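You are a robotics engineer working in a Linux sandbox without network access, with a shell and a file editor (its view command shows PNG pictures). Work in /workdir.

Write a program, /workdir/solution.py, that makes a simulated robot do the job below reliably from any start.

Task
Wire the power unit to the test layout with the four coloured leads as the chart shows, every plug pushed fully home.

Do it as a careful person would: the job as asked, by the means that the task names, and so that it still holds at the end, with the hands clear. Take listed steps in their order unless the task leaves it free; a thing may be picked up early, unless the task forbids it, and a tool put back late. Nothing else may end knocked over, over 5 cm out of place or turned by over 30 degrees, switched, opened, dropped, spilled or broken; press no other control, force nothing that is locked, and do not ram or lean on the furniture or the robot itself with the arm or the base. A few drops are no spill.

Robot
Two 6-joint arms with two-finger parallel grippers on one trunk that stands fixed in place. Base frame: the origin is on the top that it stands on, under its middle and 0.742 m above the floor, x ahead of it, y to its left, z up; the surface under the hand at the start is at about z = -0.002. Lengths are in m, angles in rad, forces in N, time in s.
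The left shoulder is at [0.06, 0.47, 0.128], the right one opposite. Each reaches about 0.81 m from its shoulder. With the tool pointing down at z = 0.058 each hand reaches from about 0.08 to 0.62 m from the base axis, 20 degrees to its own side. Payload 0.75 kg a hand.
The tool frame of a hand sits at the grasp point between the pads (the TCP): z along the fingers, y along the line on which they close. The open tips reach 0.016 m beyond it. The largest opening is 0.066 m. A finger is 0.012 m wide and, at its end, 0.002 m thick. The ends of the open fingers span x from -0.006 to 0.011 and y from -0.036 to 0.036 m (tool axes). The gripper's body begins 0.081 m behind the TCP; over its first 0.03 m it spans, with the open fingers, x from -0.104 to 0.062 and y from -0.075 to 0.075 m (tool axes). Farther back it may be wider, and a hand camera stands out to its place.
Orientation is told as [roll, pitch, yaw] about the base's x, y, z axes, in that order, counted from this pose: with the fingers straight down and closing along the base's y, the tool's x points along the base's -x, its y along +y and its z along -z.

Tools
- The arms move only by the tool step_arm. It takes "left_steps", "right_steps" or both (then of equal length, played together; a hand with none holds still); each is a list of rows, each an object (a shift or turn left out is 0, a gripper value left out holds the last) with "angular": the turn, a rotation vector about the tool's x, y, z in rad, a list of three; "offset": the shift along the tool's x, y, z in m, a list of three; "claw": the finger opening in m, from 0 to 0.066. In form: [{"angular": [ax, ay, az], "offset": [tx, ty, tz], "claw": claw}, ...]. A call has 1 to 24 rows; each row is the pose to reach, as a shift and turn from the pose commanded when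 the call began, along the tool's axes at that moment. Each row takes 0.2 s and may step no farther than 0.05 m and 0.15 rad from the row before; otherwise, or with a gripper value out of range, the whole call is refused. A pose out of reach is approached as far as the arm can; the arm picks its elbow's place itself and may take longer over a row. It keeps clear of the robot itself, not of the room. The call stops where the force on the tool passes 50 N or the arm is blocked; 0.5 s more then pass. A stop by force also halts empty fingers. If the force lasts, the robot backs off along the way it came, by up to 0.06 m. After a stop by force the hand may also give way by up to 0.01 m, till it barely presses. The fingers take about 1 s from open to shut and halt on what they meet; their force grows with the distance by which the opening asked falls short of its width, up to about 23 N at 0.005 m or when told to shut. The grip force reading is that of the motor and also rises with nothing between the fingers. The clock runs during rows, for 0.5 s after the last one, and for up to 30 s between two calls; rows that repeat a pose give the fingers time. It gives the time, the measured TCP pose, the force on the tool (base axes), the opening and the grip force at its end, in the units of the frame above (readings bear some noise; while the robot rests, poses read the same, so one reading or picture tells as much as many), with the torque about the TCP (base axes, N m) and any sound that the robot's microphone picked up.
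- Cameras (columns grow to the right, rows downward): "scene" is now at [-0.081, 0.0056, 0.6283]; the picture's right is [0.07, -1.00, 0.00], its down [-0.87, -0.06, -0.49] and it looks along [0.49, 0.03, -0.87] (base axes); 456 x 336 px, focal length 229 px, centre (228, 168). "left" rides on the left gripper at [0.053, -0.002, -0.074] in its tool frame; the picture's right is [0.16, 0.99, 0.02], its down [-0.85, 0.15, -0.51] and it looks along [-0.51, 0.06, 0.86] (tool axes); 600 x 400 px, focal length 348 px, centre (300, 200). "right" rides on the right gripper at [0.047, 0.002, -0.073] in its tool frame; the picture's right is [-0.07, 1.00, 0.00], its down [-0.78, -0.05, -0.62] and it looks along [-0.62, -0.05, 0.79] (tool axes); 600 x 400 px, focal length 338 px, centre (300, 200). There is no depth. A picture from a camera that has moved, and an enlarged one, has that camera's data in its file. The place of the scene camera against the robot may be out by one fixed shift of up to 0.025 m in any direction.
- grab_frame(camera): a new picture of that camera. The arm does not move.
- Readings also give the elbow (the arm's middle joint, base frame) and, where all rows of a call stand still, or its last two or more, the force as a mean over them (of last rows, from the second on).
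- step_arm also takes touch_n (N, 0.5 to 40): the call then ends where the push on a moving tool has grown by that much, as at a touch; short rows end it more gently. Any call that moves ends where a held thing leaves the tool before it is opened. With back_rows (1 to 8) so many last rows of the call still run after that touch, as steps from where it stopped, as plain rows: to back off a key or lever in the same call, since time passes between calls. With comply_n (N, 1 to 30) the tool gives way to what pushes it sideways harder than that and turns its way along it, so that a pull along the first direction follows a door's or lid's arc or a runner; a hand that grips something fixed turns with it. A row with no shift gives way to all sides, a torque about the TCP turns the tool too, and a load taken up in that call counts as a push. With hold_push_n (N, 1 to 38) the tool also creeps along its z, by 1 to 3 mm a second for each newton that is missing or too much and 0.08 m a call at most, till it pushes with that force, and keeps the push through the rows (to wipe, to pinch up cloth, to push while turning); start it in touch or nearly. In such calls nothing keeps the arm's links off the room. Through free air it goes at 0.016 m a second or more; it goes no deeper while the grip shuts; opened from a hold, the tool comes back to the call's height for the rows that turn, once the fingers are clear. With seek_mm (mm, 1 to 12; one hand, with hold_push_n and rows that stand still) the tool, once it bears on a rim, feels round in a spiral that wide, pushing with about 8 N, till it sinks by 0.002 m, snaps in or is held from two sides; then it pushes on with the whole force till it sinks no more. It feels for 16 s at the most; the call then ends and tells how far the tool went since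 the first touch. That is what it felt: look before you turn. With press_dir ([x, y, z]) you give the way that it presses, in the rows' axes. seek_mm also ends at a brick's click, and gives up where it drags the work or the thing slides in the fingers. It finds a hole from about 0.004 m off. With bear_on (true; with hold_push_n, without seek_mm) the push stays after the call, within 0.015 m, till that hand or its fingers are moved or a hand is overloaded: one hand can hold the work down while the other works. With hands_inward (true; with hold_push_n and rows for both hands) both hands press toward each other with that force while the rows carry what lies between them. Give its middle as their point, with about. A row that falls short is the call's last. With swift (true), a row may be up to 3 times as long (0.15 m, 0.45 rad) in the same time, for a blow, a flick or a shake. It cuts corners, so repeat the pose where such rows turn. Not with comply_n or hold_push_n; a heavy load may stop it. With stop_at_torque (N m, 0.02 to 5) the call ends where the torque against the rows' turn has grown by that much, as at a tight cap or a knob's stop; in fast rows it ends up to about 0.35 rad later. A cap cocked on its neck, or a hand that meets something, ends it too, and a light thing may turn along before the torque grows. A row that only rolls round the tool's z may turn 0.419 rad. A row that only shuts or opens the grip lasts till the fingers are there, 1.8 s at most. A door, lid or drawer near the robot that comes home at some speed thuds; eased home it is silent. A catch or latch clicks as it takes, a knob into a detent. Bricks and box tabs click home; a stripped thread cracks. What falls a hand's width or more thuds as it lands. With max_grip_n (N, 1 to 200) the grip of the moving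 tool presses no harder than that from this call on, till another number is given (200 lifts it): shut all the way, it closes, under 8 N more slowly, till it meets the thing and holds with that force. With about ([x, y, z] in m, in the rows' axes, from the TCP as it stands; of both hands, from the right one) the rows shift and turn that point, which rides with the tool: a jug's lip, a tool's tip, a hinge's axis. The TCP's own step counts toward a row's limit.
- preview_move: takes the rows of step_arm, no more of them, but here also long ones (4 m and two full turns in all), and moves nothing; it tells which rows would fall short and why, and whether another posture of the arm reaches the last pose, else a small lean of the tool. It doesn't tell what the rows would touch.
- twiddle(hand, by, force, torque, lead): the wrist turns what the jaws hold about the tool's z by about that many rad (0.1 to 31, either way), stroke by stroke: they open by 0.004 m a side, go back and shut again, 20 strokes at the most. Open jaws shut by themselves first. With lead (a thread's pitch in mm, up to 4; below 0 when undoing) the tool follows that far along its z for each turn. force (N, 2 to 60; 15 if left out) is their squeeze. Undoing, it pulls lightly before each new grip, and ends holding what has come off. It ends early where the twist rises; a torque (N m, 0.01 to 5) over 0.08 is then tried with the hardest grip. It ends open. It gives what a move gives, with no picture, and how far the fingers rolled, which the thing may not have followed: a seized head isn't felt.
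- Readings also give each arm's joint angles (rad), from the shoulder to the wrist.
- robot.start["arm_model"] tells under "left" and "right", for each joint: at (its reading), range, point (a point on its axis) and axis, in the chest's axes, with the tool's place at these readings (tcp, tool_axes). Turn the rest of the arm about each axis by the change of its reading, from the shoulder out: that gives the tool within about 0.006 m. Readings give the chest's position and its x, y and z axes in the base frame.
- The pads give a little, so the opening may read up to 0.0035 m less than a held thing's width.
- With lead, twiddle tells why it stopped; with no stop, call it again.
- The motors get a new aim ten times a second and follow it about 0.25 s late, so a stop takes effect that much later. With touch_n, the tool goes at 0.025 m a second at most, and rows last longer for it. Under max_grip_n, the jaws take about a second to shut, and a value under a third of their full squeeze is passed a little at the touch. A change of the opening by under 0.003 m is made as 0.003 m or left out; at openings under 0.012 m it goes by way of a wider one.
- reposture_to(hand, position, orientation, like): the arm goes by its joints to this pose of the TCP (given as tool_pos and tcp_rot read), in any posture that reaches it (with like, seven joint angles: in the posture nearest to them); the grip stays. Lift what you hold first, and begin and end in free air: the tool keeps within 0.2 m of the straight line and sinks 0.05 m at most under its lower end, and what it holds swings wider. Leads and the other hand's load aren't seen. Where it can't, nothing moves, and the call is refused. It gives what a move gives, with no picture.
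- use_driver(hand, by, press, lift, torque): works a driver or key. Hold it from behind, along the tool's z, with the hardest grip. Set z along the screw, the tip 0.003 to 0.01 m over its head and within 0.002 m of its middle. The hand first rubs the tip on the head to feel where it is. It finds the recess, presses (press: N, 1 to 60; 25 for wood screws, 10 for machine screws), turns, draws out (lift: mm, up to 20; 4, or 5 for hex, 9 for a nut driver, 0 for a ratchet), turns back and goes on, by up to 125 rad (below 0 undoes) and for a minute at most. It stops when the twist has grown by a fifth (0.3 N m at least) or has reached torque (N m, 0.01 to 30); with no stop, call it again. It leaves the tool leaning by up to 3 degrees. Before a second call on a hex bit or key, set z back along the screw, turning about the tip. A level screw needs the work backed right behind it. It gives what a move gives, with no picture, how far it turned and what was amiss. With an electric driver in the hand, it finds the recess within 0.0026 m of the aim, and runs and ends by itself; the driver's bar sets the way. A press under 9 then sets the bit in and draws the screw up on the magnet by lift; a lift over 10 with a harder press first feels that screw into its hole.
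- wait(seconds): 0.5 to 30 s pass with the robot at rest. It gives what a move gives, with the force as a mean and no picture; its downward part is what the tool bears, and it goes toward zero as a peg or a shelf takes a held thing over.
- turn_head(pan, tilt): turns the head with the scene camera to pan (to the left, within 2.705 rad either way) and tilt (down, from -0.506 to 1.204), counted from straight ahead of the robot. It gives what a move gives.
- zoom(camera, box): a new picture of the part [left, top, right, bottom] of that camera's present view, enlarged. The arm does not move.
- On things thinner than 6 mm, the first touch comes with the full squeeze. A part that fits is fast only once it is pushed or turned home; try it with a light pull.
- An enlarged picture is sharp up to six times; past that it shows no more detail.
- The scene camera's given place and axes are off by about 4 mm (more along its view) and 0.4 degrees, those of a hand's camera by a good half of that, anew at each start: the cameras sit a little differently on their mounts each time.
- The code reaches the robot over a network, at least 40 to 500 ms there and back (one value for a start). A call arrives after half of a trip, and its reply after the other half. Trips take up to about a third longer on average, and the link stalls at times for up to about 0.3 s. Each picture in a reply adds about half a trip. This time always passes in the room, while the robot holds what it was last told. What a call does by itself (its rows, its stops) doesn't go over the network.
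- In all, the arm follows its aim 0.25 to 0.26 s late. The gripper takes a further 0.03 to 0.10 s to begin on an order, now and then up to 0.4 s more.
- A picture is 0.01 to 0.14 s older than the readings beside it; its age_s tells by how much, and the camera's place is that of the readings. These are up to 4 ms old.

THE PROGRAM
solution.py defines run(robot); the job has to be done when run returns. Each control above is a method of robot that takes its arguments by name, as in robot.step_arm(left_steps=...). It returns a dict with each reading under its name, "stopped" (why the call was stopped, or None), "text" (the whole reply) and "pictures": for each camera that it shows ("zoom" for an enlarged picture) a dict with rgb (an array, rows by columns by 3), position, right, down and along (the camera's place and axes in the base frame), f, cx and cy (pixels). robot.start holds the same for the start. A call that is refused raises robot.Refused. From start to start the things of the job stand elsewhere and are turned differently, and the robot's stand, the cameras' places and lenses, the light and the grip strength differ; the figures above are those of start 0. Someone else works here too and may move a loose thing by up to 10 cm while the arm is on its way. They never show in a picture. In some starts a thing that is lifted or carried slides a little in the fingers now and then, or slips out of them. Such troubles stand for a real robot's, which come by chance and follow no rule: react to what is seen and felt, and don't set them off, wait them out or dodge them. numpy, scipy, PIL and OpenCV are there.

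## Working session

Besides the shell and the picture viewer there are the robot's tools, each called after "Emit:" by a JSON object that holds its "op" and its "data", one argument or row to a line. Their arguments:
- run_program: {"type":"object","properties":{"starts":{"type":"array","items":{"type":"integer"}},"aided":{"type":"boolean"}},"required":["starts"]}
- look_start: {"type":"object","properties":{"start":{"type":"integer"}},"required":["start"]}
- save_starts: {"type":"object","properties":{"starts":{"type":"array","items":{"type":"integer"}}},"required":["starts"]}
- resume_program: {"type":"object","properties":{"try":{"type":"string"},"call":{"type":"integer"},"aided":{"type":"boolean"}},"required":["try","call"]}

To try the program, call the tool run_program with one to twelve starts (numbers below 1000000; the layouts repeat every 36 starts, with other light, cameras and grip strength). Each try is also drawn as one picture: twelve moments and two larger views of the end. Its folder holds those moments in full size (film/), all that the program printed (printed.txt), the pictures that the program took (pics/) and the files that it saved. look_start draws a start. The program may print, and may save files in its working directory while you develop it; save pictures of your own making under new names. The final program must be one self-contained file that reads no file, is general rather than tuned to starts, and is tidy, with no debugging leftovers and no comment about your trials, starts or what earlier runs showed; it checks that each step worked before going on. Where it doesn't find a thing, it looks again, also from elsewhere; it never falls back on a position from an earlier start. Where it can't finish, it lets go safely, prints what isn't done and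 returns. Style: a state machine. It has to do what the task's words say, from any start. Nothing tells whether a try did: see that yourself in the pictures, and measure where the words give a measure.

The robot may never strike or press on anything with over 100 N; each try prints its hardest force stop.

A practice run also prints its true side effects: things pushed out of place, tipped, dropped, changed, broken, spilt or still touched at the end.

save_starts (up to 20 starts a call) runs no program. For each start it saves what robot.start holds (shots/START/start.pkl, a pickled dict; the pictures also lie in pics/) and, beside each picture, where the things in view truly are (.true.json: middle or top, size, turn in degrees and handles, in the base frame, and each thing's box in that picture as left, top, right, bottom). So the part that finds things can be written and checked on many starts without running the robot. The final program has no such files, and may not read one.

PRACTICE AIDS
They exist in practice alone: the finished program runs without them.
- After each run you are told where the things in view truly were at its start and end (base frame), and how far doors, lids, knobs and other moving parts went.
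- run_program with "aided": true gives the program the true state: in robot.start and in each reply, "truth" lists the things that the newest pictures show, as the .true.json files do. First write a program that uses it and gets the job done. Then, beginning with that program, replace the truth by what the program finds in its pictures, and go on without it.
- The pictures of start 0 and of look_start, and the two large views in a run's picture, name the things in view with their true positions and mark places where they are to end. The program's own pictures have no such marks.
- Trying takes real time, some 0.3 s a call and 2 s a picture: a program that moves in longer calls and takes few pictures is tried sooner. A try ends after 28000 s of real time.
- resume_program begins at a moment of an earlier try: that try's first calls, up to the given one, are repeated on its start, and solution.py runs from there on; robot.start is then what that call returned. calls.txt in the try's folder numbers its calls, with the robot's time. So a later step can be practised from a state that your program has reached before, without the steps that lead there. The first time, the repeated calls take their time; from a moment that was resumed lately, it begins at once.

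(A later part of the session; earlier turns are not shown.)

```bash
cd /workdir/dev && wc -l src/*.py && cat src/10_head.py src/20_arm.py
```

```text
  101 src/10_head.py
  285 src/20_arm.py
   45 src/30_rings.py
   96 src/32_panels.py
  146 src/40_room.py
  125 src/50_plugs.py
   51 src/52_leads.py
   66 src/60_chart.py
   72 src/65_grasps.py
  508 src/70_job.py
 1495 total
"""Wires the power unit to the test layout as the chart shows."""
from contextlib import suppress
from dataclasses import dataclass
from functools import cached_property
from itertools import product

import cv2
import numpy as np
from scipy import ndimage
from scipy.optimize import least_squares, linear_sum_assignment
from scipy.spatial.distance import cdist
from scipy.spatial.transform import Rotation

UP = np.array([0.0, 0.0, 1.0])
FINGERS_DOWN = np.diag([-1.0, 1.0, -1.0])
WIDE_OPEN = 0.066
PAD_GIVE = 0.0011                           # by so much the opening reads less than a held plug's width
GRIP = np.array([0.002, 0.0, 0.013])        # where a plug's middle belongs between the fingertips (tool axes)
BETWEEN = np.array([-0.6, 0.0, 0.8])        # a line of sight between the fingers (tool axes)
AT_TIPS = np.array([-0.44, 0.0, 0.9])       # one past their tips
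BEYOND = np.array([-0.28, 0.0, 0.96])       # one beyond their tips, where the whole width is in view
LEADS = {"red": (3, 0.68), "blue": (223, 0.72), "green": (141, 0.54), "yellow": (50, 0.68)}  # hue, saturation
LIFT = 0.065                                # how high plugs are carried
CORD_REACH = 0.49                           # how far from its other end a plug is laid at most
RING_RADIUS = 0.008
SOCKET_HEIGHT = 0.034                       # of the sockets over the bench that their units stand on


# ---------------------------------------------------------------- geometry

def turn(vector):
    return cv2.Rodrigues(np.asarray(vector, float))[0]


def turn_vector(matrix):
    return Rotation.from_matrix(matrix).as_rotvec()


def unit(vector):
    return vector / np.linalg.norm(vector, axis=-1, keepdims=True)


def wrap(angle):
    return (angle + np.pi) % (2 * np.pi) - np.pi


def heading(yaw):
    return np.array([np.cos(yaw), np.sin(yaw), 0.0])


def hand_axes(yaw, tilt, roll=0.0):
    """Tool axes facing `yaw`, the fingers swung forward from straight down by `tilt`."""
    return turn([0, 0, yaw]) @ turn([roll, 0, 0]) @ turn([0, -tilt, 0]) @ FINGERS_DOWN


@dataclass
class Pose:
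    p: np.ndarray
    R: np.ndarray

    @staticmethod
    def level(position, yaw=0.0):
        return Pose(np.array(position, float), turn([0, 0, yaw]))

    @staticmethod
    def putting(point, target, axes):
        """The pose with these axes that has its own point at the target."""
        return Pose(target - axes @ point, axes)

    @property
    def yaw(self):
        return np.arctan2(self.R[1, 0], self.R[0, 0])

    def __matmul__(self, other):
        return Pose(self.p + self.R @ other.p, self.R @ other.R)

    def inverse(self):
        return Pose(-self.R.T @ self.p, self.R.T)

    def outer(self, points):
        return np.asarray(points) @ self.R.T + self.p

    def inner(self, points):
        return (np.asarray(points) - self.p) @ self.R

    def shifted(self, shift):
        return Pose(self.p + shift, self.R)

    def toward(self, other, part):
        return Pose(self.p + part * (other.p - self.p),
                    self.R @ turn(part * turn_vector(self.R.T @ other.R)))

    def steps_to(self, other, length, angle):
        return max(1, int(np.ceil(max(np.linalg.norm(other.p - self.p) / length,
                                      np.linalg.norm(turn_vector(self.R.T @ other.R)) / angle))))


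class Setback(Exception):
    """A step did not work out; the state machine decides how to go on."""


# ---------------------------------------------------------------- arms

class Chain:
    """Kinematics of one arm: waist, shoulder, elbow and a spherical wrist."""

    JOINTS = [0, 1, 3, 4, 5, 6]

    def __init__(self, model, chest):
        self.limits = np.array(model["range"])[self.JOINTS]
        self.points = np.array(model["point"])[self.JOINTS] + chest
        self.axes = unit(np.array(model["axis"])[self.JOINTS])
        self.tool = Pose(np.array(model["tcp"]) + chest, turn(turn_vector(np.array(model["tool_axes"]).T)))
        self.tool, self.points, self.axes = self.links(-np.array(model["at"])[self.JOINTS])
        self.wrist_in_tool = self.tool.inner(self.points[4])

    def links(self, q):
        """The tool's pose, and a point on each joint's axis with that axis."""
        R, shift, points, axes = np.eye(3), np.zeros(3), [], []
        for point, axis, angle in zip(self.points, self.axes, q):
            points.append(R @ point + shift)
            axes.append(R @ axis)
            R = R @ turn(axis * angle)
            shift = points[-1] - R @ point
        return Pose(shift, R) @ self.tool, np.array(points), np.array(axes)

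    def pose(self, q):
        return self.links(q)[0]

    def jacobian(self, q, point):
        """How a point given in tool axes moves with each joint."""
        tool, points, axes = self.links(q)
        return np.cross(axes, tool.outer(point) - points).T

    def joints(self, pose):
        """Joint angles for a pose, elbow up; they may lie outside the limits."""
        upper, fore = self.points[2] - self.points[1], self.points[4] - self.points[2]
        reach = pose.outer(self.wrist_in_tool) - self.points[1]
        a, b, c = (np.linalg.norm(v) for v in (upper, fore, reach))
        rise = [np.arcsin(v[2] / n) for v, n in ((upper, a), (fore, b), (reach, c))]
        at_shoulder = np.arccos(np.clip((a * a + c * c - b * b) / (2 * a * c), -1, 1))
        bend = np.arccos(np.clip((c * c - a * a - b * b) / (2 * a * b), -1, 1))
        q = np.zeros(6)
        q[0] = self.axes[0, 2] * wrap(np.arctan2(reach[1], reach[0]) - np.arctan2(upper[1], upper[0]))
        q[1] = rise[0] - rise[2] - at_shoulder
        q[2] = bend - rise[0] + rise[1]
        arm = turn(self.axes[0] * q[0]) @ turn(self.axes[1] * q[1]) @ turn(self.axes[2] * q[2])
        basis = np.column_stack([self.axes[3], self.axes[4], np.cross(self.axes[3], self.axes[4])])
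        M = basis.T @ arm.T @ pose.R @ self.tool.R.T @ basis
        q[3] = np.arctan2(M[1, 0], -M[2, 0])
        q[4] = np.arccos(np.clip(M[0, 0], -1, 1))
        q[5] = np.arctan2(M[0, 1], M[0, 2]) * np.sign(self.axes[3] @ self.axes[5])
        return q

    def weight_torque(self, q):
        tool, points, axes = self.links(q)
        masses = ((0.8, (points[1] + points[2]) / 2, 2), (0.7, (points[2] + points[4]) / 2, 3),
                  (0.9, 0.45 * points[4] + 0.55 * tool.p, 5))
        torque = np.zeros(6)
        for mass, centre, n in masses:
            torque[:n] += (np.cross(centre - points[:n], -9.8 * mass * UP) * axes[:n]).sum(1)
        return torque


class Arm:
    """One arm with its camera. Poses are true ones: the joints' zero errors are allowed for."""

    SAG = np.array([0, 2.8, 2.9, 8.0, 4.0, 0]) * 1e-3
    GIVE = np.array([14, 3.5, 4.6, 14, 8, 27]) * 1e-3
    PLAY = np.array([4.0, 1.0, 2.0, 2.5, 1.5, 4.0]) * 1e-3
    PLAY_PER_TORQUE = np.array([0, 1.5, 1.3, 0, 2.0, 0]) * 1e-3

    def __init__(self, robot, name):
        start, model = robot.start, robot.start["arm_model"][name]
        self.robot, self.name = robot, name
        self.side = 1 if name == "left" else -1
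        self.chain = Chain(model, np.round(start["chest position"], 3))
        self.parked = Pose(np.array([0.33, 0.34 * self.side, 0.26]), hand_axes(0, -0.2))
        self.errors = np.zeros(12)
        self.read(start)
        self.mount = self.chain.pose(self.q).inverse() @ reported_pose(start["pictures"][name])
        self.lens = Picture(self, start["pictures"][name])
        self.aim = self.chain.pose(self.q - self.sag(self.q))
        self.bias, self.slid = np.zeros(6), np.zeros(6)
        self.adrift, self.opening = True, WIDE_OPEN
        self.white, self.heard = None, ""

    def read(self, reply):
        rotation = Rotation.from_euler("xyz", reply[self.name + "_tcp_rot"]).as_matrix()
        self.q = self.chain.joints(Pose(np.array(reply[self.name + "_tool_pos"]), rotation @ FINGERS_DOWN))
        self.width = reply[self.name + "_grip_width"]
        self.force = np.array(reply.get(self.name + "_mean force", reply[self.name + "_force"]))

    def pose_at(self, q):
        return self.chain.pose(q + self.errors[:6])

    def joints_for(self, pose):
        q = self.chain.joints(pose) - self.errors[:6]
        q[5] = wrap(q[5])
        return q

    @property
    def pose(self):
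        return self.pose_at(self.q)

    @property
    def eye(self):
        """The camera's pose in tool axes."""
        return Pose(self.mount.p + self.errors[6:9], turn(self.errors[9:]) @ self.mount.R)

    def sag(self, q):
        return self.SAG * self.chain.weight_torque(q)

    def play(self, q):
        """Half the width of the band in which friction holds each joint."""
        return self.PLAY + self.PLAY_PER_TORQUE * abs(self.chain.weight_torque(q))

    def send(self, aims, claw=None, **options):
        """Plays up to 24 commanded poses and learns from where the joints come to rest."""
        rows = [{"offset": self.aim.inner(aim.p).tolist(), "angular": turn_vector(self.aim.R.T @ aim.R).tolist()}
                for aim in aims]
        if claw is not None:
            rows[0]["claw"] = float(claw)
        before, wanted = self.q, self.chain.joints(aims[-1]) - self.chain.joints(self.aim)
        reply = self.robot.step_arm(**{self.name + "_steps": rows}, **options)
        self.read(reply)
        self.heard += str(reply.get("heard", ""))
        self.aim = aims[-1]
        if reply["stopped"] or "out of reach" in reply["text"]:
            self.give_up(reply["stopped"] or "could not reach a pose")
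        self.slid = np.sign(wanted) * (np.sign(wanted) * (self.q - before) > 0.002)

    def give_up(self, reason):
        self.aim, self.bias, self.adrift = self.chain.pose(self.q), np.zeros(6), True
        raise Setback(f"the {self.name} arm {reason}")

    def learn_friction(self):
        off = self.q - self.chain.joints(self.aim) - self.sag(self.q)
        play = self.play(self.q)
        if np.linalg.norm(self.force) < 4:
            self.bias = np.where(self.slid != 0, off + self.slid * play, np.clip(self.bias, off - play, off + play))

    def follow(self, path):
        """Moves through a list of joint angles; with a lead in the fingers it stops where the cord comes taut."""
        aims, last = [], self.aim
        for q in path:
            aim = self.chain.pose(q - self.sag(q) - self.bias)
            n = last.steps_to(aim, 0.048, 0.14)
            aims += [last.toward(aim, (k + 1) / n) for k in range(n)]
            last = aim
        aims += [last] * 2
        while aims:
            n = len(aims) if len(aims) <= 20 else min(20, len(aims) - 4)
            self.send(aims[:n], **({"touch_n": 7} if self.opening == 0 else {}))
            aims = aims[n:]

    def glide(self, aim):
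        n = min(self.aim.steps_to(aim, 0.008, 0.05), 20)
        self.send([self.aim.toward(aim, (k + 1) / n) for k in range(n)] + [aim] * 2)

    def aim_for(self, point, goal):
        """The command that brings the tool, and above all a point of it, to a pose in spite of friction.

        A joint that has to cross its friction band first is the least exact, so it rests where the others can do it.
        """
        shifts, turns = self.chain.jacobian(self.q, point), self.chain.links(self.q)[2].T
        effect = np.vstack([shifts, 0.04 * turns])
        wish = np.r_[goal.outer(point) - self.pose.outer(point), 0.04 * turn_vector(goal.R @ self.pose.R.T)]
        aimed, play = self.chain.joints(self.aim), self.play(self.q)
        slack = self.q - aimed - self.sag(self.q) - self.bias
        options = []
        for moving in product((0, 1), repeat=6):
            step = np.linalg.lstsq(effect * moving, wish, rcond=None)[0]
            take_up = (np.sign(step) * play + slack) * moving
            options.append((np.sum((effect @ step - wish) ** 2) + np.sum((0.12 * shifts * take_up) ** 2),
                            step + take_up))
        return self.chain.pose(aimed + min(options, key=lambda option: option[0])[1])

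    def settle(self, point, goal, tries=1):
        """Small moves toward a pose, till a point of the tool is read within a millimetre of its place."""
        for _ in range(tries):
            if np.linalg.norm(goal.outer(point) - self.pose.outer(point)) < 0.001:
                break
            self.glide(self.aim_for(point, goal))
            self.learn_friction()
            note("     settle", ((goal.outer(point) - self.pose.outer(point)) * 1000).round(1), self.force.round(0), np.degrees(np.linalg.norm(turn_vector(goal.R @ self.pose.R.T))).round(1))

    def grip(self, opening):
        if opening != self.opening:
            self.opening = opening
            self.send([self.aim] * 2, claw=opening)

    def press(self, point, direction, stages):
        """Pushes a point of the tool along a level line, giving way up and down; yields after each stage.

        A stage is a force, for which each joint is led by as much as it will give, and a further lead along the line.
        """
        aimed, start, q, relief = self.chain.joints(self.aim), self.pose, self.q, 0.8 * self.force
        give = self.GIVE[:, None] * self.chain.jacobian(q, point).T
        for force, lead in stages:
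            ahead = start.shifted(((self.pose.p - start.p) @ direction + lead) * direction)
            self.glide(self.chain.pose(aimed + self.joints_for(ahead) - q + give @ (force * direction + relief)))
            relief[2] += 0.6 * (self.force[2] - np.clip(self.force[2], -1.5, 1.5))
            yield

    def relax(self):
        self.glide(self.chain.pose(self.q - self.sag(self.q) - self.bias))

    def anchor(self):
        """Commands the present pose outright, since after a stop the robot's aim is known only roughly."""
        q = self.q - self.sag(self.q)
        aim = self.chain.pose(q)
        angles = Rotation.from_matrix(aim.R @ FINGERS_DOWN).as_euler("xyz")
        try:
            self.read(self.robot.reposture_to(hand=self.name, position=aim.p.tolist(), orientation=angles.tolist(),
                                              like=np.insert(q, 2, 0).tolist()))
        except self.robot.Refused as e:
            note("   !! anchor refused", e)
            return
        self.aim, self.bias, self.adrift = aim, np.zeros(6), False

    def viewpoint(self, target, sight, yaw, tilt, roll, distance):
        return Pose.putting(self.eye.p + distance * sight, target, hand_axes(yaw, tilt, roll))

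    def look(self):
        return Picture(self, self.robot.grab_frame(camera=self.name)["pictures"][self.name])

    def zoom(self, points, span):
        """An enlarged picture that shows about `span` metres round one or more points."""
        seen = (self.pose @ self.eye).inner(np.atleast_2d(points))
        pixels, size = self.lens.pixels(seen), np.array(self.lens.rgb.shape[1::-1])
        needed = np.ptp(pixels, axis=0) + span / max(seen[:, 2].min(), 0.01) * self.lens.f
        half = size / 2 * np.clip(max(needed / size), 1 / 6, 1)
        middle = np.clip((pixels.min(0) + pixels.max(0)) / 2, half, size - half)
        box = np.r_[middle - half, middle + half].round().astype(int).tolist()
        return Picture(self, self.robot.zoom(camera=self.name, box=box)["pictures"]["zoom"])


def reported_pose(data):
    axes = np.column_stack([data["right"], data["down"], data["along"]])
    return Pose(np.array(data["position"], float), turn(turn_vector(axes)))


class Picture:
    """A hand camera's picture; its pose follows the arm's calibration as that improves."""

    def __init__(self, arm, data):
        self.arm, self.rgb, self.f = arm, np.ascontiguousarray(data["rgb"]), float(data["f"])
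        self.centre = np.array([data["cx"], data["cy"]]) - 0.5
        self.q = arm.chain.joints(reported_pose(data) @ arm.mount.inverse())
        self.tints, self.place, self.placed_with = {}, None, None

    @property
    def tool(self):
        return self.arm.pose_at(self.q)

    @property
    def camera(self):
        if self.placed_with is not self.arm.errors:
            self.placed_with, self.place = self.arm.errors, self.tool @ self.arm.eye
        return self.place

    @cached_property
    def rings(self):
        return find_rings(self)

    def pixels(self, seen):
        """Pixels of points given in camera axes."""
        return seen[..., :2] / np.maximum(seen[..., 2:], 1e-3) * self.f + self.centre

    def project(self, points):
        return self.pixels(self.camera.inner(points))

    def rays(self, pixels):
        flat = (np.asarray(pixels, float) - self.centre) / self.f
        return unit(np.concatenate([flat, np.ones_like(flat[..., :1])], -1)) @ self.camera.R.T

    def colours_at(self, points):
        """A picture of a grid of points; black where they are out of view."""
        return cv2.remap(self.rgb, self.project(points).astype(np.float32), None, cv2.INTER_LINEAR)

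    def on_plane(self, pixels, point, normal):
        rays, eye = self.rays(pixels), self.camera.p
        return eye + rays * ((point - eye) @ normal / (rays @ normal))[..., None]
```

```bash
cd /workdir/dev && cat src/70_job.py
```

```text
# ---------------------------------------------------------------- the job

@dataclass(eq=False)
class Connection:
    """One end of a lead and the socket that the chart gives it."""

    colour: str
    unit: str
    socket: Pose
    side: int               # 1 for the unit on the left, -1 for the one on the right
    fetcher: Arm            # the arm that is to pick the plug up next
    arm: Arm                # the arm that reaches the socket
    tilts: list             # and the tilts of its fingers that will do
    home: bool = False
    attempts: int = 0


class Job:
    """The state machine. Each state is a method that does one step, checks it and returns the next state."""

    MOST_ROUNDS = 30
    SEARCH = (0, 0, 0.0018, -0.0018)

    def __init__(self, robot):
        self.robot = robot
        self.arms = [Arm(robot, "left"), Arm(robot, "right")]
        self.room = Room(self.arms)
        self.arm = self.arms[1]
        self.pictures, self.panels, self.calibrated, self.connections = [], [], False, []
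        self.widths, self.heights, self.face_error = [], [], {arm: 0.0 for arm in self.arms}
        self.loose, self.cords, self.doubtful, self.inspected = [], {}, [], False
        self.task = self.plug = self.grasp = self.held = self.hole = self.drag = None
        self.rounds = self.idle = self.misses = 0

    def run(self):
        state = self.begin_round
        while state:
            try:
                note("==", state.__name__, self.arm.name, self.task and (self.task.colour, self.task.unit))
                state = state()
            except (Setback, self.robot.Refused) as trouble:
                print(f"{state.__name__}: {trouble}")
                state = self.begin_round if state == self.let_go else self.let_go

    # ---- helpers

    @property
    def width(self):
        return np.median(self.widths) if self.widths else 0.0125

    @property
    def open_connections(self):
        return [task for task in self.connections if not task.home]

    @property
    def other_cords(self):
        return np.vstack([cord for colour, cord in self.cords.items() if colour != self.task.colour])

    @property
    def seated(self):
        """The task's plug as it sits when it is home."""
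        socket = self.task.socket
        return Plug(self.task.colour, socket.shifted(-Plug.FACE * self.width * socket.R[:, 0]), self.width)

    @property
    def tip(self):
        """The held pin's tip in tool axes."""
        return self.held.outer([Plug.TIP * self.width, 0, 0])

    def park(self, arm):
        if np.linalg.norm(arm.pose.p - arm.parked.p) > 0.04:
            self.room.go(arm, arm.parked)

    def use(self, arm):
        """Clears the bench of the other arm and opens this one's fingers out of its camera's way."""
        for each in self.arms:
            if each.adrift:
                each.anchor()
        self.arm = self.arms[arm is self.arms[0]]
        self.park(self.arm)
        self.arm = arm
        if not self.room.allows(arm, arm.pose, WIDE_OPEN, 0.003):
            self.park(arm)
        arm.grip(WIDE_OPEN)

    def mark(self, home):
        self.task.home = home
        self.room.plugs = [Block(task.socket, (-0.04, 0, 0), (0, 0, 0), 0.012)
                           for task in self.connections if task.home]

    def take(self):
        """Lowers the open fingers round the plug and shuts them."""
        arm, grasp = self.arm, self.grasp
        self.inspected = False
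        for height, tries in ((0.015, 2), (0.007, 1), (0.0, 2)):
            arm.settle(GRIP, grasp.pose(self.plug, height), tries)
        arm.grip(0.0)
        note("   shut", arm.width, arm.force)
        if not 0.6 * self.width < arm.width < 1.3 * self.width:
            raise Setback(f"the fingers did not close on the {self.task.colour} plug")
        self.held = Pose.putting([grasp.along, 0, 0], GRIP, hand_axes(grasp.about, grasp.tilt).T)
        self.misses = 0

    def in_hand(self):
        return Plug(self.task.colour, self.arm.pose @ self.held, self.width)

    def look_at_hand(self):
        """Measures anew how the plug sits in the fingers. Gives the picture, or None if it can't be told."""
        if self.arm.width < 0.6 * self.width:
            raise Setback(f"the {self.task.colour} plug has slipped out of the fingers")
        guess = self.in_hand()
        picture = self.arm.zoom(guess.point(0.3), 0.064)
        roll = 1.6 * max(0.0, (self.arm.width + PAD_GIVE) / self.width - 1)
        slips = list(product((0, 0.006, -0.006), (0, 0.35, -0.35)))
        plug = max((best_fit([guess.changed([x, 0, 0, way * roll, pitch, 0, 0]) for x, pitch in slips],
                             picture, HELD, 0.75) for way in (1, -1)), key=lambda fit: fit.match)
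        note("   held", say(Plug(plug.colour, Pose(picture.tool.outer(GRIP), picture.tool.R @ FINGERS_DOWN).inverse() @ plug.pose, plug.width, plug.roll, plug.match)), self.arm.width)
        if plug.match < 0.5:
            return None
        self.held = picture.tool.inverse() @ plug.pose
        return picture

    def plugging_pose(self, tip):
        """The hand's pose with the held plug in line with its socket and the pin's tip at a place."""
        plug = Pose.putting([Plug.TIP * self.width, 0, 0], tip, self.task.socket.R)
        return plug @ self.held.inverse()

    def fit_to_plug_in(self):
        along, _, over = self.held.inner(GRIP)
        tilt = np.arctan2(self.held.R[2, 0], -self.held.R[0, 0])
        return (-0.0115 < along < 0.005 and over < 0.0045 and 0.12 < tilt < 0.7
                and self.room.allows(self.arm, self.seated.pose @ self.held.inverse(), self.arm.width, 0.0))

    def within_cord(self, place, length):
        """Whether so much cord reaches from the lead's other end to a place; a loose end just follows."""
        return all(np.linalg.norm(place - task.socket.p) < length
                   for task in self.connections if task.home and task.colour == self.task.colour)

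    def free_spots(self, start):
        """Places on the bench for the task's plug, the best first: free, near, and handy for its arm."""
        spots = np.array(list(product(np.arange(0.14, 0.37, 0.015), np.arange(-0.4, 0.46, 0.015),
                                      [self.room.bench + self.width / 2])))
        space = np.min([block.distance(spots) - 0.04 for block in self.room.furniture + self.room.stands]
                       + [cdist(spots, self.other_cords).min(1, initial=1.0)], axis=0)
        reach = np.linalg.norm((spots - self.task.arm.chain.points[1])[:, :2], axis=1)
        cost = (np.linalg.norm(spots - start, axis=1) + 4 * abs(reach - np.clip(reach, 0.28, 0.48))
                - 10 * np.minimum(space, 0.035))
        return [spots[k] for k in np.argsort(cost) if space[k] > 0.01 and self.within_cord(spots[k], CORD_REACH)]

    def plan_drag(self, place):
        """Where to pinch the task's cord and where to draw it to, so that the plug at this place comes free."""
        pinch = cord_pinch(self.room, self.arm, self.cords[self.task.colour], self.other_cords, place)
        for spot in self.free_spots(place) if pinch else []:
            trail, way = np.linalg.norm(pinch.outer(GRIP) - place), np.linalg.norm(spot - place)
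            goal = Pose.putting(GRIP, spot + trail * unit(spot - place) + 0.025 * UP, pinch.R)
            if (way > 0.05 and self.within_cord(goal.p, CORD_REACH - trail)
                    and self.room.allows(self.arm, goal, 0.024, 0.01)):
                return pinch, goal
        return None

    def look_at_seat(self):
        """The plug that an enlarged picture shows in the task's socket, if any, and whether it is home."""
        seated = self.seated
        guesses = [seated.changed([x, 0, 0, roll, 0, 0, 0]) for x, roll in product((0, -0.005), (0, 0.4, -0.4))]
        plug = best_fit(guesses, self.arm.zoom(seated.pose.p, 0.064), SEATED, 0.95)
        note("   seat", plug.colour, (seated.pose.inner(plug.pose.p) * 1000).round(1), round(plug.match, 2))
        return (plug, seated.pose.inner(plug.pose.p)[0] > -0.0025) if plug.match > 0.5 else (None, False)

    # ---- states

    def begin_round(self):
        self.rounds += 1
        if self.rounds > (self.MOST_ROUNDS if self.connections else 8) or self.idle > 7:
            return self.finish
        if len(self.panels) != 2:
            return self.find_units
        if not self.calibrated:
            return self.survey
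        if not self.connections:
            return self.read_chart
        if not self.open_connections and not self.inspected:
            self.inspected = True
            self.doubtful = sorted(self.connections, key=lambda task: (task.arm is not self.arm, task.socket.p[1]))
        if self.doubtful:
            return self.check_socket
        return self.scan_bench if self.open_connections else self.finish

    def find_units(self):
        """Each hand looks along its half of the bench till it has seen a whole row of sockets."""
        self.pictures = []
        for known, (arm, middle) in enumerate(zip(self.arms, (0.27, -0.09))):
            self.use(arm)
            for x, aside in product((0.39, 0.33, 0.45), (0, -0.08, 0.08, -0.16, 0.16)):
                stances = [(yaw * arm.side, tilt, 0, 0.34) for tilt, yaw in product((0.55, 0.4), (0, 0.3, 0.6))]
                if self.room.face(arm, np.array([x, middle + aside, 0.03]), BEYOND, stances):
                    self.pictures.append(arm.look())
                    if len(rough_panels(self.pictures)) > known:
                        break
        self.panels = rough_panels(self.pictures)
        if len(self.panels) != 2:
            raise Setback("the two rows of sockets were not found")
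        self.room.furnish(self.panels, doubt=0.02)
        return self.survey

    def survey(self):
        """Looks at the sockets in widely different postures, which tells the arms' errors and the sockets' places."""
        for arm, own, other in zip(self.arms[::-1], self.panels[::-1], self.panels):
            self.use(arm)
            views = [arm.viewpoint(own.pose.p, sight, own.pose.yaw + yaw, slant - lean, roll, distance)
                     for (sight, lean), yaw, slant, roll, distance in product(
                         ((BETWEEN, 0.64), (BEYOND, 0.28)), (-0.8, -0.4, 0, 0.4, 0.8), (0.65, 0.85, 1.05),
                         (-0.3, 0, 0.3), (0.22, 0.29, 0.37))]
            across = [arm.viewpoint(other.pose.p, BEYOND, other.pose.yaw - yaw * arm.side, tilt, 0, 0.36)
                      for yaw, tilt in product((0.3, 0.6, 0.9), (0.4, 0.7))]
            for panel, poses, count in ((own, views, 10), (other, across, 2)):
                for pose in self.room.varied(arm, poses, count, [p.q for p in self.pictures if p.arm is arm]):
                    if self.room.way(arm, pose):
                        self.room.go(arm, pose)
                        self.pictures.append(arm.zoom(panel.sockets, 0.06))
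            self.room.go(arm, Pose(np.array([0.24, 0.14 * arm.side, 0.2]), hand_axes(0, -0.1)))
            arm.white = np.median(arm.look().rgb[:100], axis=(0, 1))
        panels, self.calibrated = calibrate(self.arms, self.pictures, self.panels)
        if not self.calibrated:
            for arm in self.arms:
                arm.errors = np.zeros(12)
            raise Setback("the views of the sockets do not agree yet")
        self.panels = panels
        self.room.furnish(panels)
        self.heights = [self.room.bench]
        keep(self)
        return self.read_chart

    def read_chart(self):
        """Follows each coloured line of the chart to its labels, and finds the sockets that bear the same labels."""
        between = (self.panels[0].sockets[-1] + self.panels[1].sockets[0]) / 2
        sheet = Pose(between + 0.2 * self.panels[0].pose.R[:, 0], self.panels[0].pose.R)
        connections = []
        for arm, panel, name in zip(self.arms, self.panels, ("power unit", "test layout")):
            self.use(arm)
            names, chart, sockets = [[] for _ in panel.sockets], [], None
            for aside, yaw, tilt in ((0.1, 0, 0.7), (0.02, 0.3, 0.55), (0.18, -0.3, 0.7), (0.1, 0.4, 0.4)):
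                yaw += 0.2 * np.sin(2.4 * (self.rounds - 1))
                stances = [(panel.pose.yaw + yaw + more, tilt - less, 0)
                           for less, more in product((0, 0.15, 0.3), (0, 0.25, -0.25, 0.5))]
                if self.room.face(arm, panel.pose.p + 0.015 * UP, BEYOND, [(*s, 0.24) for s in stances]):
                    for index, words in enumerate(names):
                        word = socket_label(arm.zoom(panel.sockets[index] + 0.015 * UP, 0.06), panel, index)
                        words += [] if word is None else [word]
                target = sheet.outer([0, aside * arm.side - 0.04, 0.1])
                if self.room.face(arm, target, BETWEEN, [(*s, away) for away, s in product((0.42, 0.35), stances)]):
                    chart += chart_labels(arm.zoom(target, 0.24), sheet)
                sockets = match_labels(chart, names)
                if sockets:
                    break
            else:
                raise Setback(f"the chart's labels for the {name} could not be read")
            for colour, index in sockets.items():
                socket, other = panel.socket(index), self.arms[arm is self.arms[0]]
                servers = [(each, plugging_tilts(self.room, each, socket)) for each in (arm, other)]
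                server, tilts = max(servers, key=lambda option: min(len(option[1]), 2))
                note("serve", colour, server.name, tilts) if len(tilts) < 3 or server is not arm else 0
                connections.append(Connection(colour, name, socket, arm.side, arm, server, tilts or PLUGGING_TILTS))
        self.connections = connections
        return self.begin_round

    def scan_bench(self):
        """Maps the loose plugs and the cords in one arm's reach, from other places each time."""
        stay = any(task.fetcher is self.arm for task in self.open_connections) and not self.idle
        self.use(self.arm if stay else self.arms[self.arm is self.arms[0]])
        arm, shift = self.arm, (0.025 + 0.01 * self.idle) * heading(2.4 * self.rounds)
        wanted = {task.colour for task in self.open_connections if task.fetcher is arm or self.idle}
        self.loose, self.cords = [], {colour: np.zeros((0, 3)) for colour in LEADS}
        stances = [(yaw * arm.side, tilt, 0, distance)
                   for tilt, distance, yaw in product((-0.45, -0.25, 0), (0.33, 0.28), (0, 0.6, 1.2))]
        for x, y in ((0.3, 0.1), (0.3, 0.3), (0.3, 0.47), (0.14, 0.28), (0.13, 0.1)):
            if not self.room.face(arm, shift + [x, y * arm.side, self.room.bench], BETWEEN, stances):
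                continue
            picture = arm.look()
            for colour in LEADS:
                points, thickness = lead_points(picture, self.room, colour)
                self.cords[colour] = thinned(np.vstack([self.cords[colour], points]), 0.002)
                for spot in plug_spots(points, thickness) if colour in wanted else []:
                    known = [plug for plug in self.loose
                             if plug.colour == colour and np.linalg.norm(plug.pose.p - spot) < 0.035]
                    if np.linalg.norm(spot - picture.camera.p) > 0.48 or any(plug.match > 0.9 for plug in known):
                        continue
                    plug = plug_near(arm.zoom(spot, 0.07), self.room, colour, spot, self.width)
                    note("   spot", colour, spot.round(3), plug and say(plug))
                    if plug and plug.match > max([0.6] + [other.match for other in known]):
                        self.loose = [other for other in self.loose if other not in known] + [plug]
        return self.choose

    def choose(self):
        """Takes the plug nearest the units next, since the cords will cover that strip; else frees one by its cord."""
        arm, options, searching = self.arm, [], self.idle >= 2
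        for task in self.open_connections:
            cord = self.cords[task.colour]
            plug = max((plug for plug in self.loose if plug.colour == task.colour),
                       key=lambda plug: plug.pose.p[1] * task.side, default=None)
            if not (plug and task.fetcher is arm or searching and len(cord)):
                continue
            grasp = best_grasp(self.room, arm, plug, task.tilts) if plug and task.attempts % 4 != 3 else None
            note("   option", task.colour, grasp)
            place = plug.pose.p if plug else cord[np.argmax(cord[:, 1] * task.side)]
            away = -task.socket.inner(place)[0]
            can_wait = away > 0.06 and (grasp is None or task.arm is not arm)
            options.append(((task.attempts // 4 + can_wait, away), task, plug, grasp, place))
        for _, self.task, self.plug, self.grasp, place in sorted(options, key=lambda option: option[0]):
            self.drag = None if self.grasp else self.plan_drag(place)
            if self.grasp or self.drag:
                self.idle = 0
                self.task.attempts += 1
                return self.approach if self.grasp else self.drag_clear
            self.task.attempts += self.task.attempts % 4 == 3
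        self.idle += 1
        return self.begin_round

    def approach(self):
        """Comes down over the plug in two stages; the two views tell its height and that it has stayed put."""
        arm, grasp, plug, pictures = self.arm, self.grasp, self.plug, []
        arm.grip(grasp.opening)
        for distance, leans in ((0.175, (-0.35, -0.2, 0.25, 0)), (0.13, (0, 0.1, -0.1))):
            stances = [(plug.pose.yaw + grasp.about, grasp.tilt + lean, grasp.roll, distance) for lean in leans]
            if not self.room.face(arm, plug.pose.p, AT_TIPS, stances, 0.005):
                self.room.go(arm, grasp.pose(plug, 0.025))
            pictures.append(arm.zoom(plug.pose.p, 0.066))
            before, plug = plug, plug_near(pictures[-1], self.room, plug.colour, plug.pose.p, self.width)
            note("   seen", plug and say(plug))
            if not plug or plug.match < 0.6:
                raise Setback(f"the {before.colour} plug is no longer where it was")
            if plug.pose.steps_to(before.pose, 0.012, 0.25) > 1 or not grasp.has_room(plug):
                self.loose[self.loose.index(self.plug)] = plug
                return self.choose
        both = plug.fitted(pictures, LYING)
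        note("   both", say(both), "bench", round(self.room.bench, 4))
        self.plug = both if both.match > 0.6 else plug
        if both.match > 0.85:
            self.widths.append(both.width)
            self.heights.append(both.pose.p[2] - both.half_span)
            self.room.bench = np.median(self.heights)
        return self.pick_up

    def pick_up(self):
        self.take()
        self.room.go(self.arm, self.grasp.pose(self.plug, LIFT))
        fit = self.look_at_hand() and self.arm is self.task.arm and self.fit_to_plug_in()
        return self.line_up if fit else self.lay_down

    def lay_down(self):
        """Lays the held plug in a free place, turned so that it can be taken well."""
        arm, now = self.arm, self.in_hand().pose
        yaws = (now.yaw - np.clip(now.yaw, -0.5, 0.5), self.task.side, 0.0)
        for spot, yaw in product(self.free_spots(now.p), yaws):
            pose = Pose.level(spot + 0.002 * UP, yaw) @ self.held.inverse()
            if all(self.room.allows(arm, pose.shifted(height * UP), 0.024, 0.005) for height in (0, LIFT)):
                note("   lay at", spot, yaw)
                self.room.go(arm, pose.shifted(LIFT * UP))
                self.room.go(arm, pose.shifted(0.012 * UP))
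                arm.settle(GRIP, pose)
                self.task.fetcher = self.task.arm
                break
        return self.let_go

    def drag_clear(self):
        """Pinches the cord and draws the plug that trails on it to a free place."""
        arm, (pinch, goal) = self.arm, self.drag
        note("   drag", pinch.p, goal.p)
        self.inspected = False
        arm.grip(0.018)
        for height in (LIFT, 0.02):
            self.room.go(arm, pinch.shifted(height * UP))
        heights = [0.009, 0.005, 0.002, 0.0, -0.002, -0.004]
        for opening in (0.009, 0.0):
            while heights and arm.force[2] < 3:
                arm.settle(GRIP, pinch.shifted(heights.pop(0) * UP))
            arm.grip(opening)
        note("   shut", arm.width, arm.force)
        if not 0.0008 < arm.width < 0.006:
            raise Setback(f"the fingers did not close on the {self.task.colour} cord")
        self.room.go(arm, pinch.shifted(0.03 * UP))
        self.room.go(arm, goal)
        return self.let_go

    def line_up(self):
        """Holds the plug just before its socket and measures both in one picture."""
        arm, socket = self.arm, self.task.socket
        face = socket.shifted(self.face_error[arm] * socket.R[:, 0])
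        above = self.plugging_pose(face.outer([-0.018, 0, 0.035]))
        if not self.misses and self.room.way(arm, above):
            self.room.go(arm, above)
        for _ in range(3):
            expected = self.held
            self.room.go(arm, self.plugging_pose(face.outer([-0.014, 0, 0])))
            arm.settle(self.tip, self.plugging_pose(face.outer([-0.012, 0, 0])))
            picture = self.look_at_hand()
            if not picture or not self.fit_to_plug_in():
                break
            hole = find_hole(picture, face)
            if expected.steps_to(self.held, 0.004, 0.05) == 1:
                self.hole = face if hole is None else Pose(hole, socket.R)
                return self.enter
        return self.withdraw

    def enter(self):
        """Eases the pin into the hole; after two misses it tries a little higher and lower."""
        self.arm.heard = ""
        for depth, tries in ((-0.007, 1), (-0.0035, 2), (-0.001, 2), (0.0015, 1)):
            self.arm.settle(self.tip, self.plugging_pose(self.hole.outer([depth, 0, self.SEARCH[self.misses]])), tries)
        return self.push_home

    def push_home(self):
        """Pushes ever harder till the plug snaps in, and once more; backs out if it meets the panel or jams."""
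        arm, hole, places, snapped = self.arm, self.hole, [], False
        pin = (Plug.TIP - Plug.FACE) * self.width
        stages = [(force, 0.001) for force in range(4, 13, 2)] + [(12, lead / 1000) for lead in range(4, 29, 3)]
        for _ in arm.press(self.tip, hole.R[:, 0], stages):
            places.append(hole.inner(arm.pose.outer(self.tip)))
            note("     push", stages[len(places) - 1], (places[-1] * 1000).round(1), (arm.force @ hole.R).round(0), arm.heard)
            stuck = len(places) > 5 and places[-1][0] - places[-6][0] < 0.0004
            astray = np.linalg.norm(places[-1][1:]) > 0.004 or places[-1][0] > pin + 0.005
            if snapped or stuck or astray or np.linalg.norm(arm.force) > 40:
                break
            snapped = "snap" in arm.heard
        arm.relax()
        short = pin - hole.inner(self.in_hand().point(Plug.TIP))[0] if self.look_at_hand() else np.nan
        note("   PUSHED", self.misses, "snap" in arm.heard, (hole.inner(self.in_hand().point(Plug.FACE)) * 1000).round(1), round(self.face_error[arm] * 1000, 1))
        if "snap" in arm.heard:
            self.face_error[arm] -= 0.4 * short if abs(short) < 0.004 else 0.0
            return self.release
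        self.misses += 1
        for goal in [arm.pose.shifted(-back * hole.R[:, 0]) for back in (0.005, 0.01, 0.016)]:
            arm.settle(self.tip, goal)
        return self.line_up if self.misses < len(self.SEARCH) else self.withdraw

    def withdraw(self):
        self.arm.settle(GRIP, self.arm.pose.shifted(0.025 * UP))
        return self.lay_down

    def release(self):
        """Lets go, lifts the hand off and checks that the plug is home."""
        arm = self.arm
        arm.grip(Grasp.opening)
        for _ in range(2):
            arm.settle(GRIP, arm.pose.shifted(self.hole.R @ [-0.005, 0, 0.02]))
        self.mark(self.look_at_seat()[1])
        if not self.task.home:
            self.doubtful.append(self.task)
        return self.begin_round

    def let_go(self):
        """Sets down whatever the hand holds and lifts it clear."""
        arm = self.arm
        arm.relax()
        height = arm.pose.outer(GRIP)[2] - self.room.bench
        if self.task and np.linalg.norm(self.task.socket.p - arm.pose.outer(GRIP)) < 0.032:
            self.doubtful.append(self.task)
        elif arm.opening == 0 and arm.width > 0.0008:
            lower = (arm.pose.shifted(-drop * UP) for drop in np.arange(height - 0.012, 0.005, -0.01))
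            with suppress(Setback, StopIteration):
                self.room.go(arm, next(pose for pose in lower if self.room.way(arm, pose)))
        arm.grip(arm.opening or min(arm.width + 0.012, WIDE_OPEN))
        rise = self.room.bench + LIFT - arm.pose.outer(GRIP)[2]
        if rise > 0.01:
            arm.settle(GRIP, arm.pose.shifted(rise * UP))
        return self.begin_round

    def check_socket(self):
        """Looks whether a plug is home, stands out of its socket or is not in it."""
        task = self.task = self.doubtful.pop(0)
        self.use(task.arm)
        plug = None
        for yaw, tilt in ((0, 0.1), (0.5, 0.3), (-0.5, 0.3)):
            stances = [(task.socket.yaw + yaw + more * task.arm.side, tilt, 0, 0.19) for more in (0, 0.3, 0.6)]
            if self.room.face(task.arm, self.seated.pose.p, BEYOND, stances, 0.008):
                plug, home = self.look_at_seat()
                self.mark(home)
                if home:
                    return self.check_socket if self.doubtful else self.begin_round
        self.plug, self.grasp = plug, Grasp(tilt=task.tilts[0])
        return self.take_again if plug else self.begin_round

    def take_again(self):
        """Grips a plug that stands out of its socket, to push it the rest of the way."""
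        self.arm.grip(self.grasp.opening)
        self.room.go(self.arm, self.grasp.pose(self.plug, 0.028))
        self.take()
        self.hole, self.arm.heard = self.task.socket, ""
        self.look_at_hand()
        return self.push_home

    def finish(self):
        for arm in (self.arm, self.arms[self.arm is self.arms[0]]):
            try:
                arm.grip(arm.opening or 0.024)
                self.park(arm)
            except (Setback, self.robot.Refused) as trouble:
                print(f"parking: {trouble}")
        if not self.connections:
            print("Not done: the sockets or the chart could not be made out, so no lead is plugged in.")
        for task in self.open_connections:
            print(f"Not done: the {task.colour} lead is not plugged into the {task.unit}.")
        if self.connections and not self.open_connections:
            print("All four leads are wired as the chart shows.")
        return None


def run(robot):
    Job(robot).run()
```

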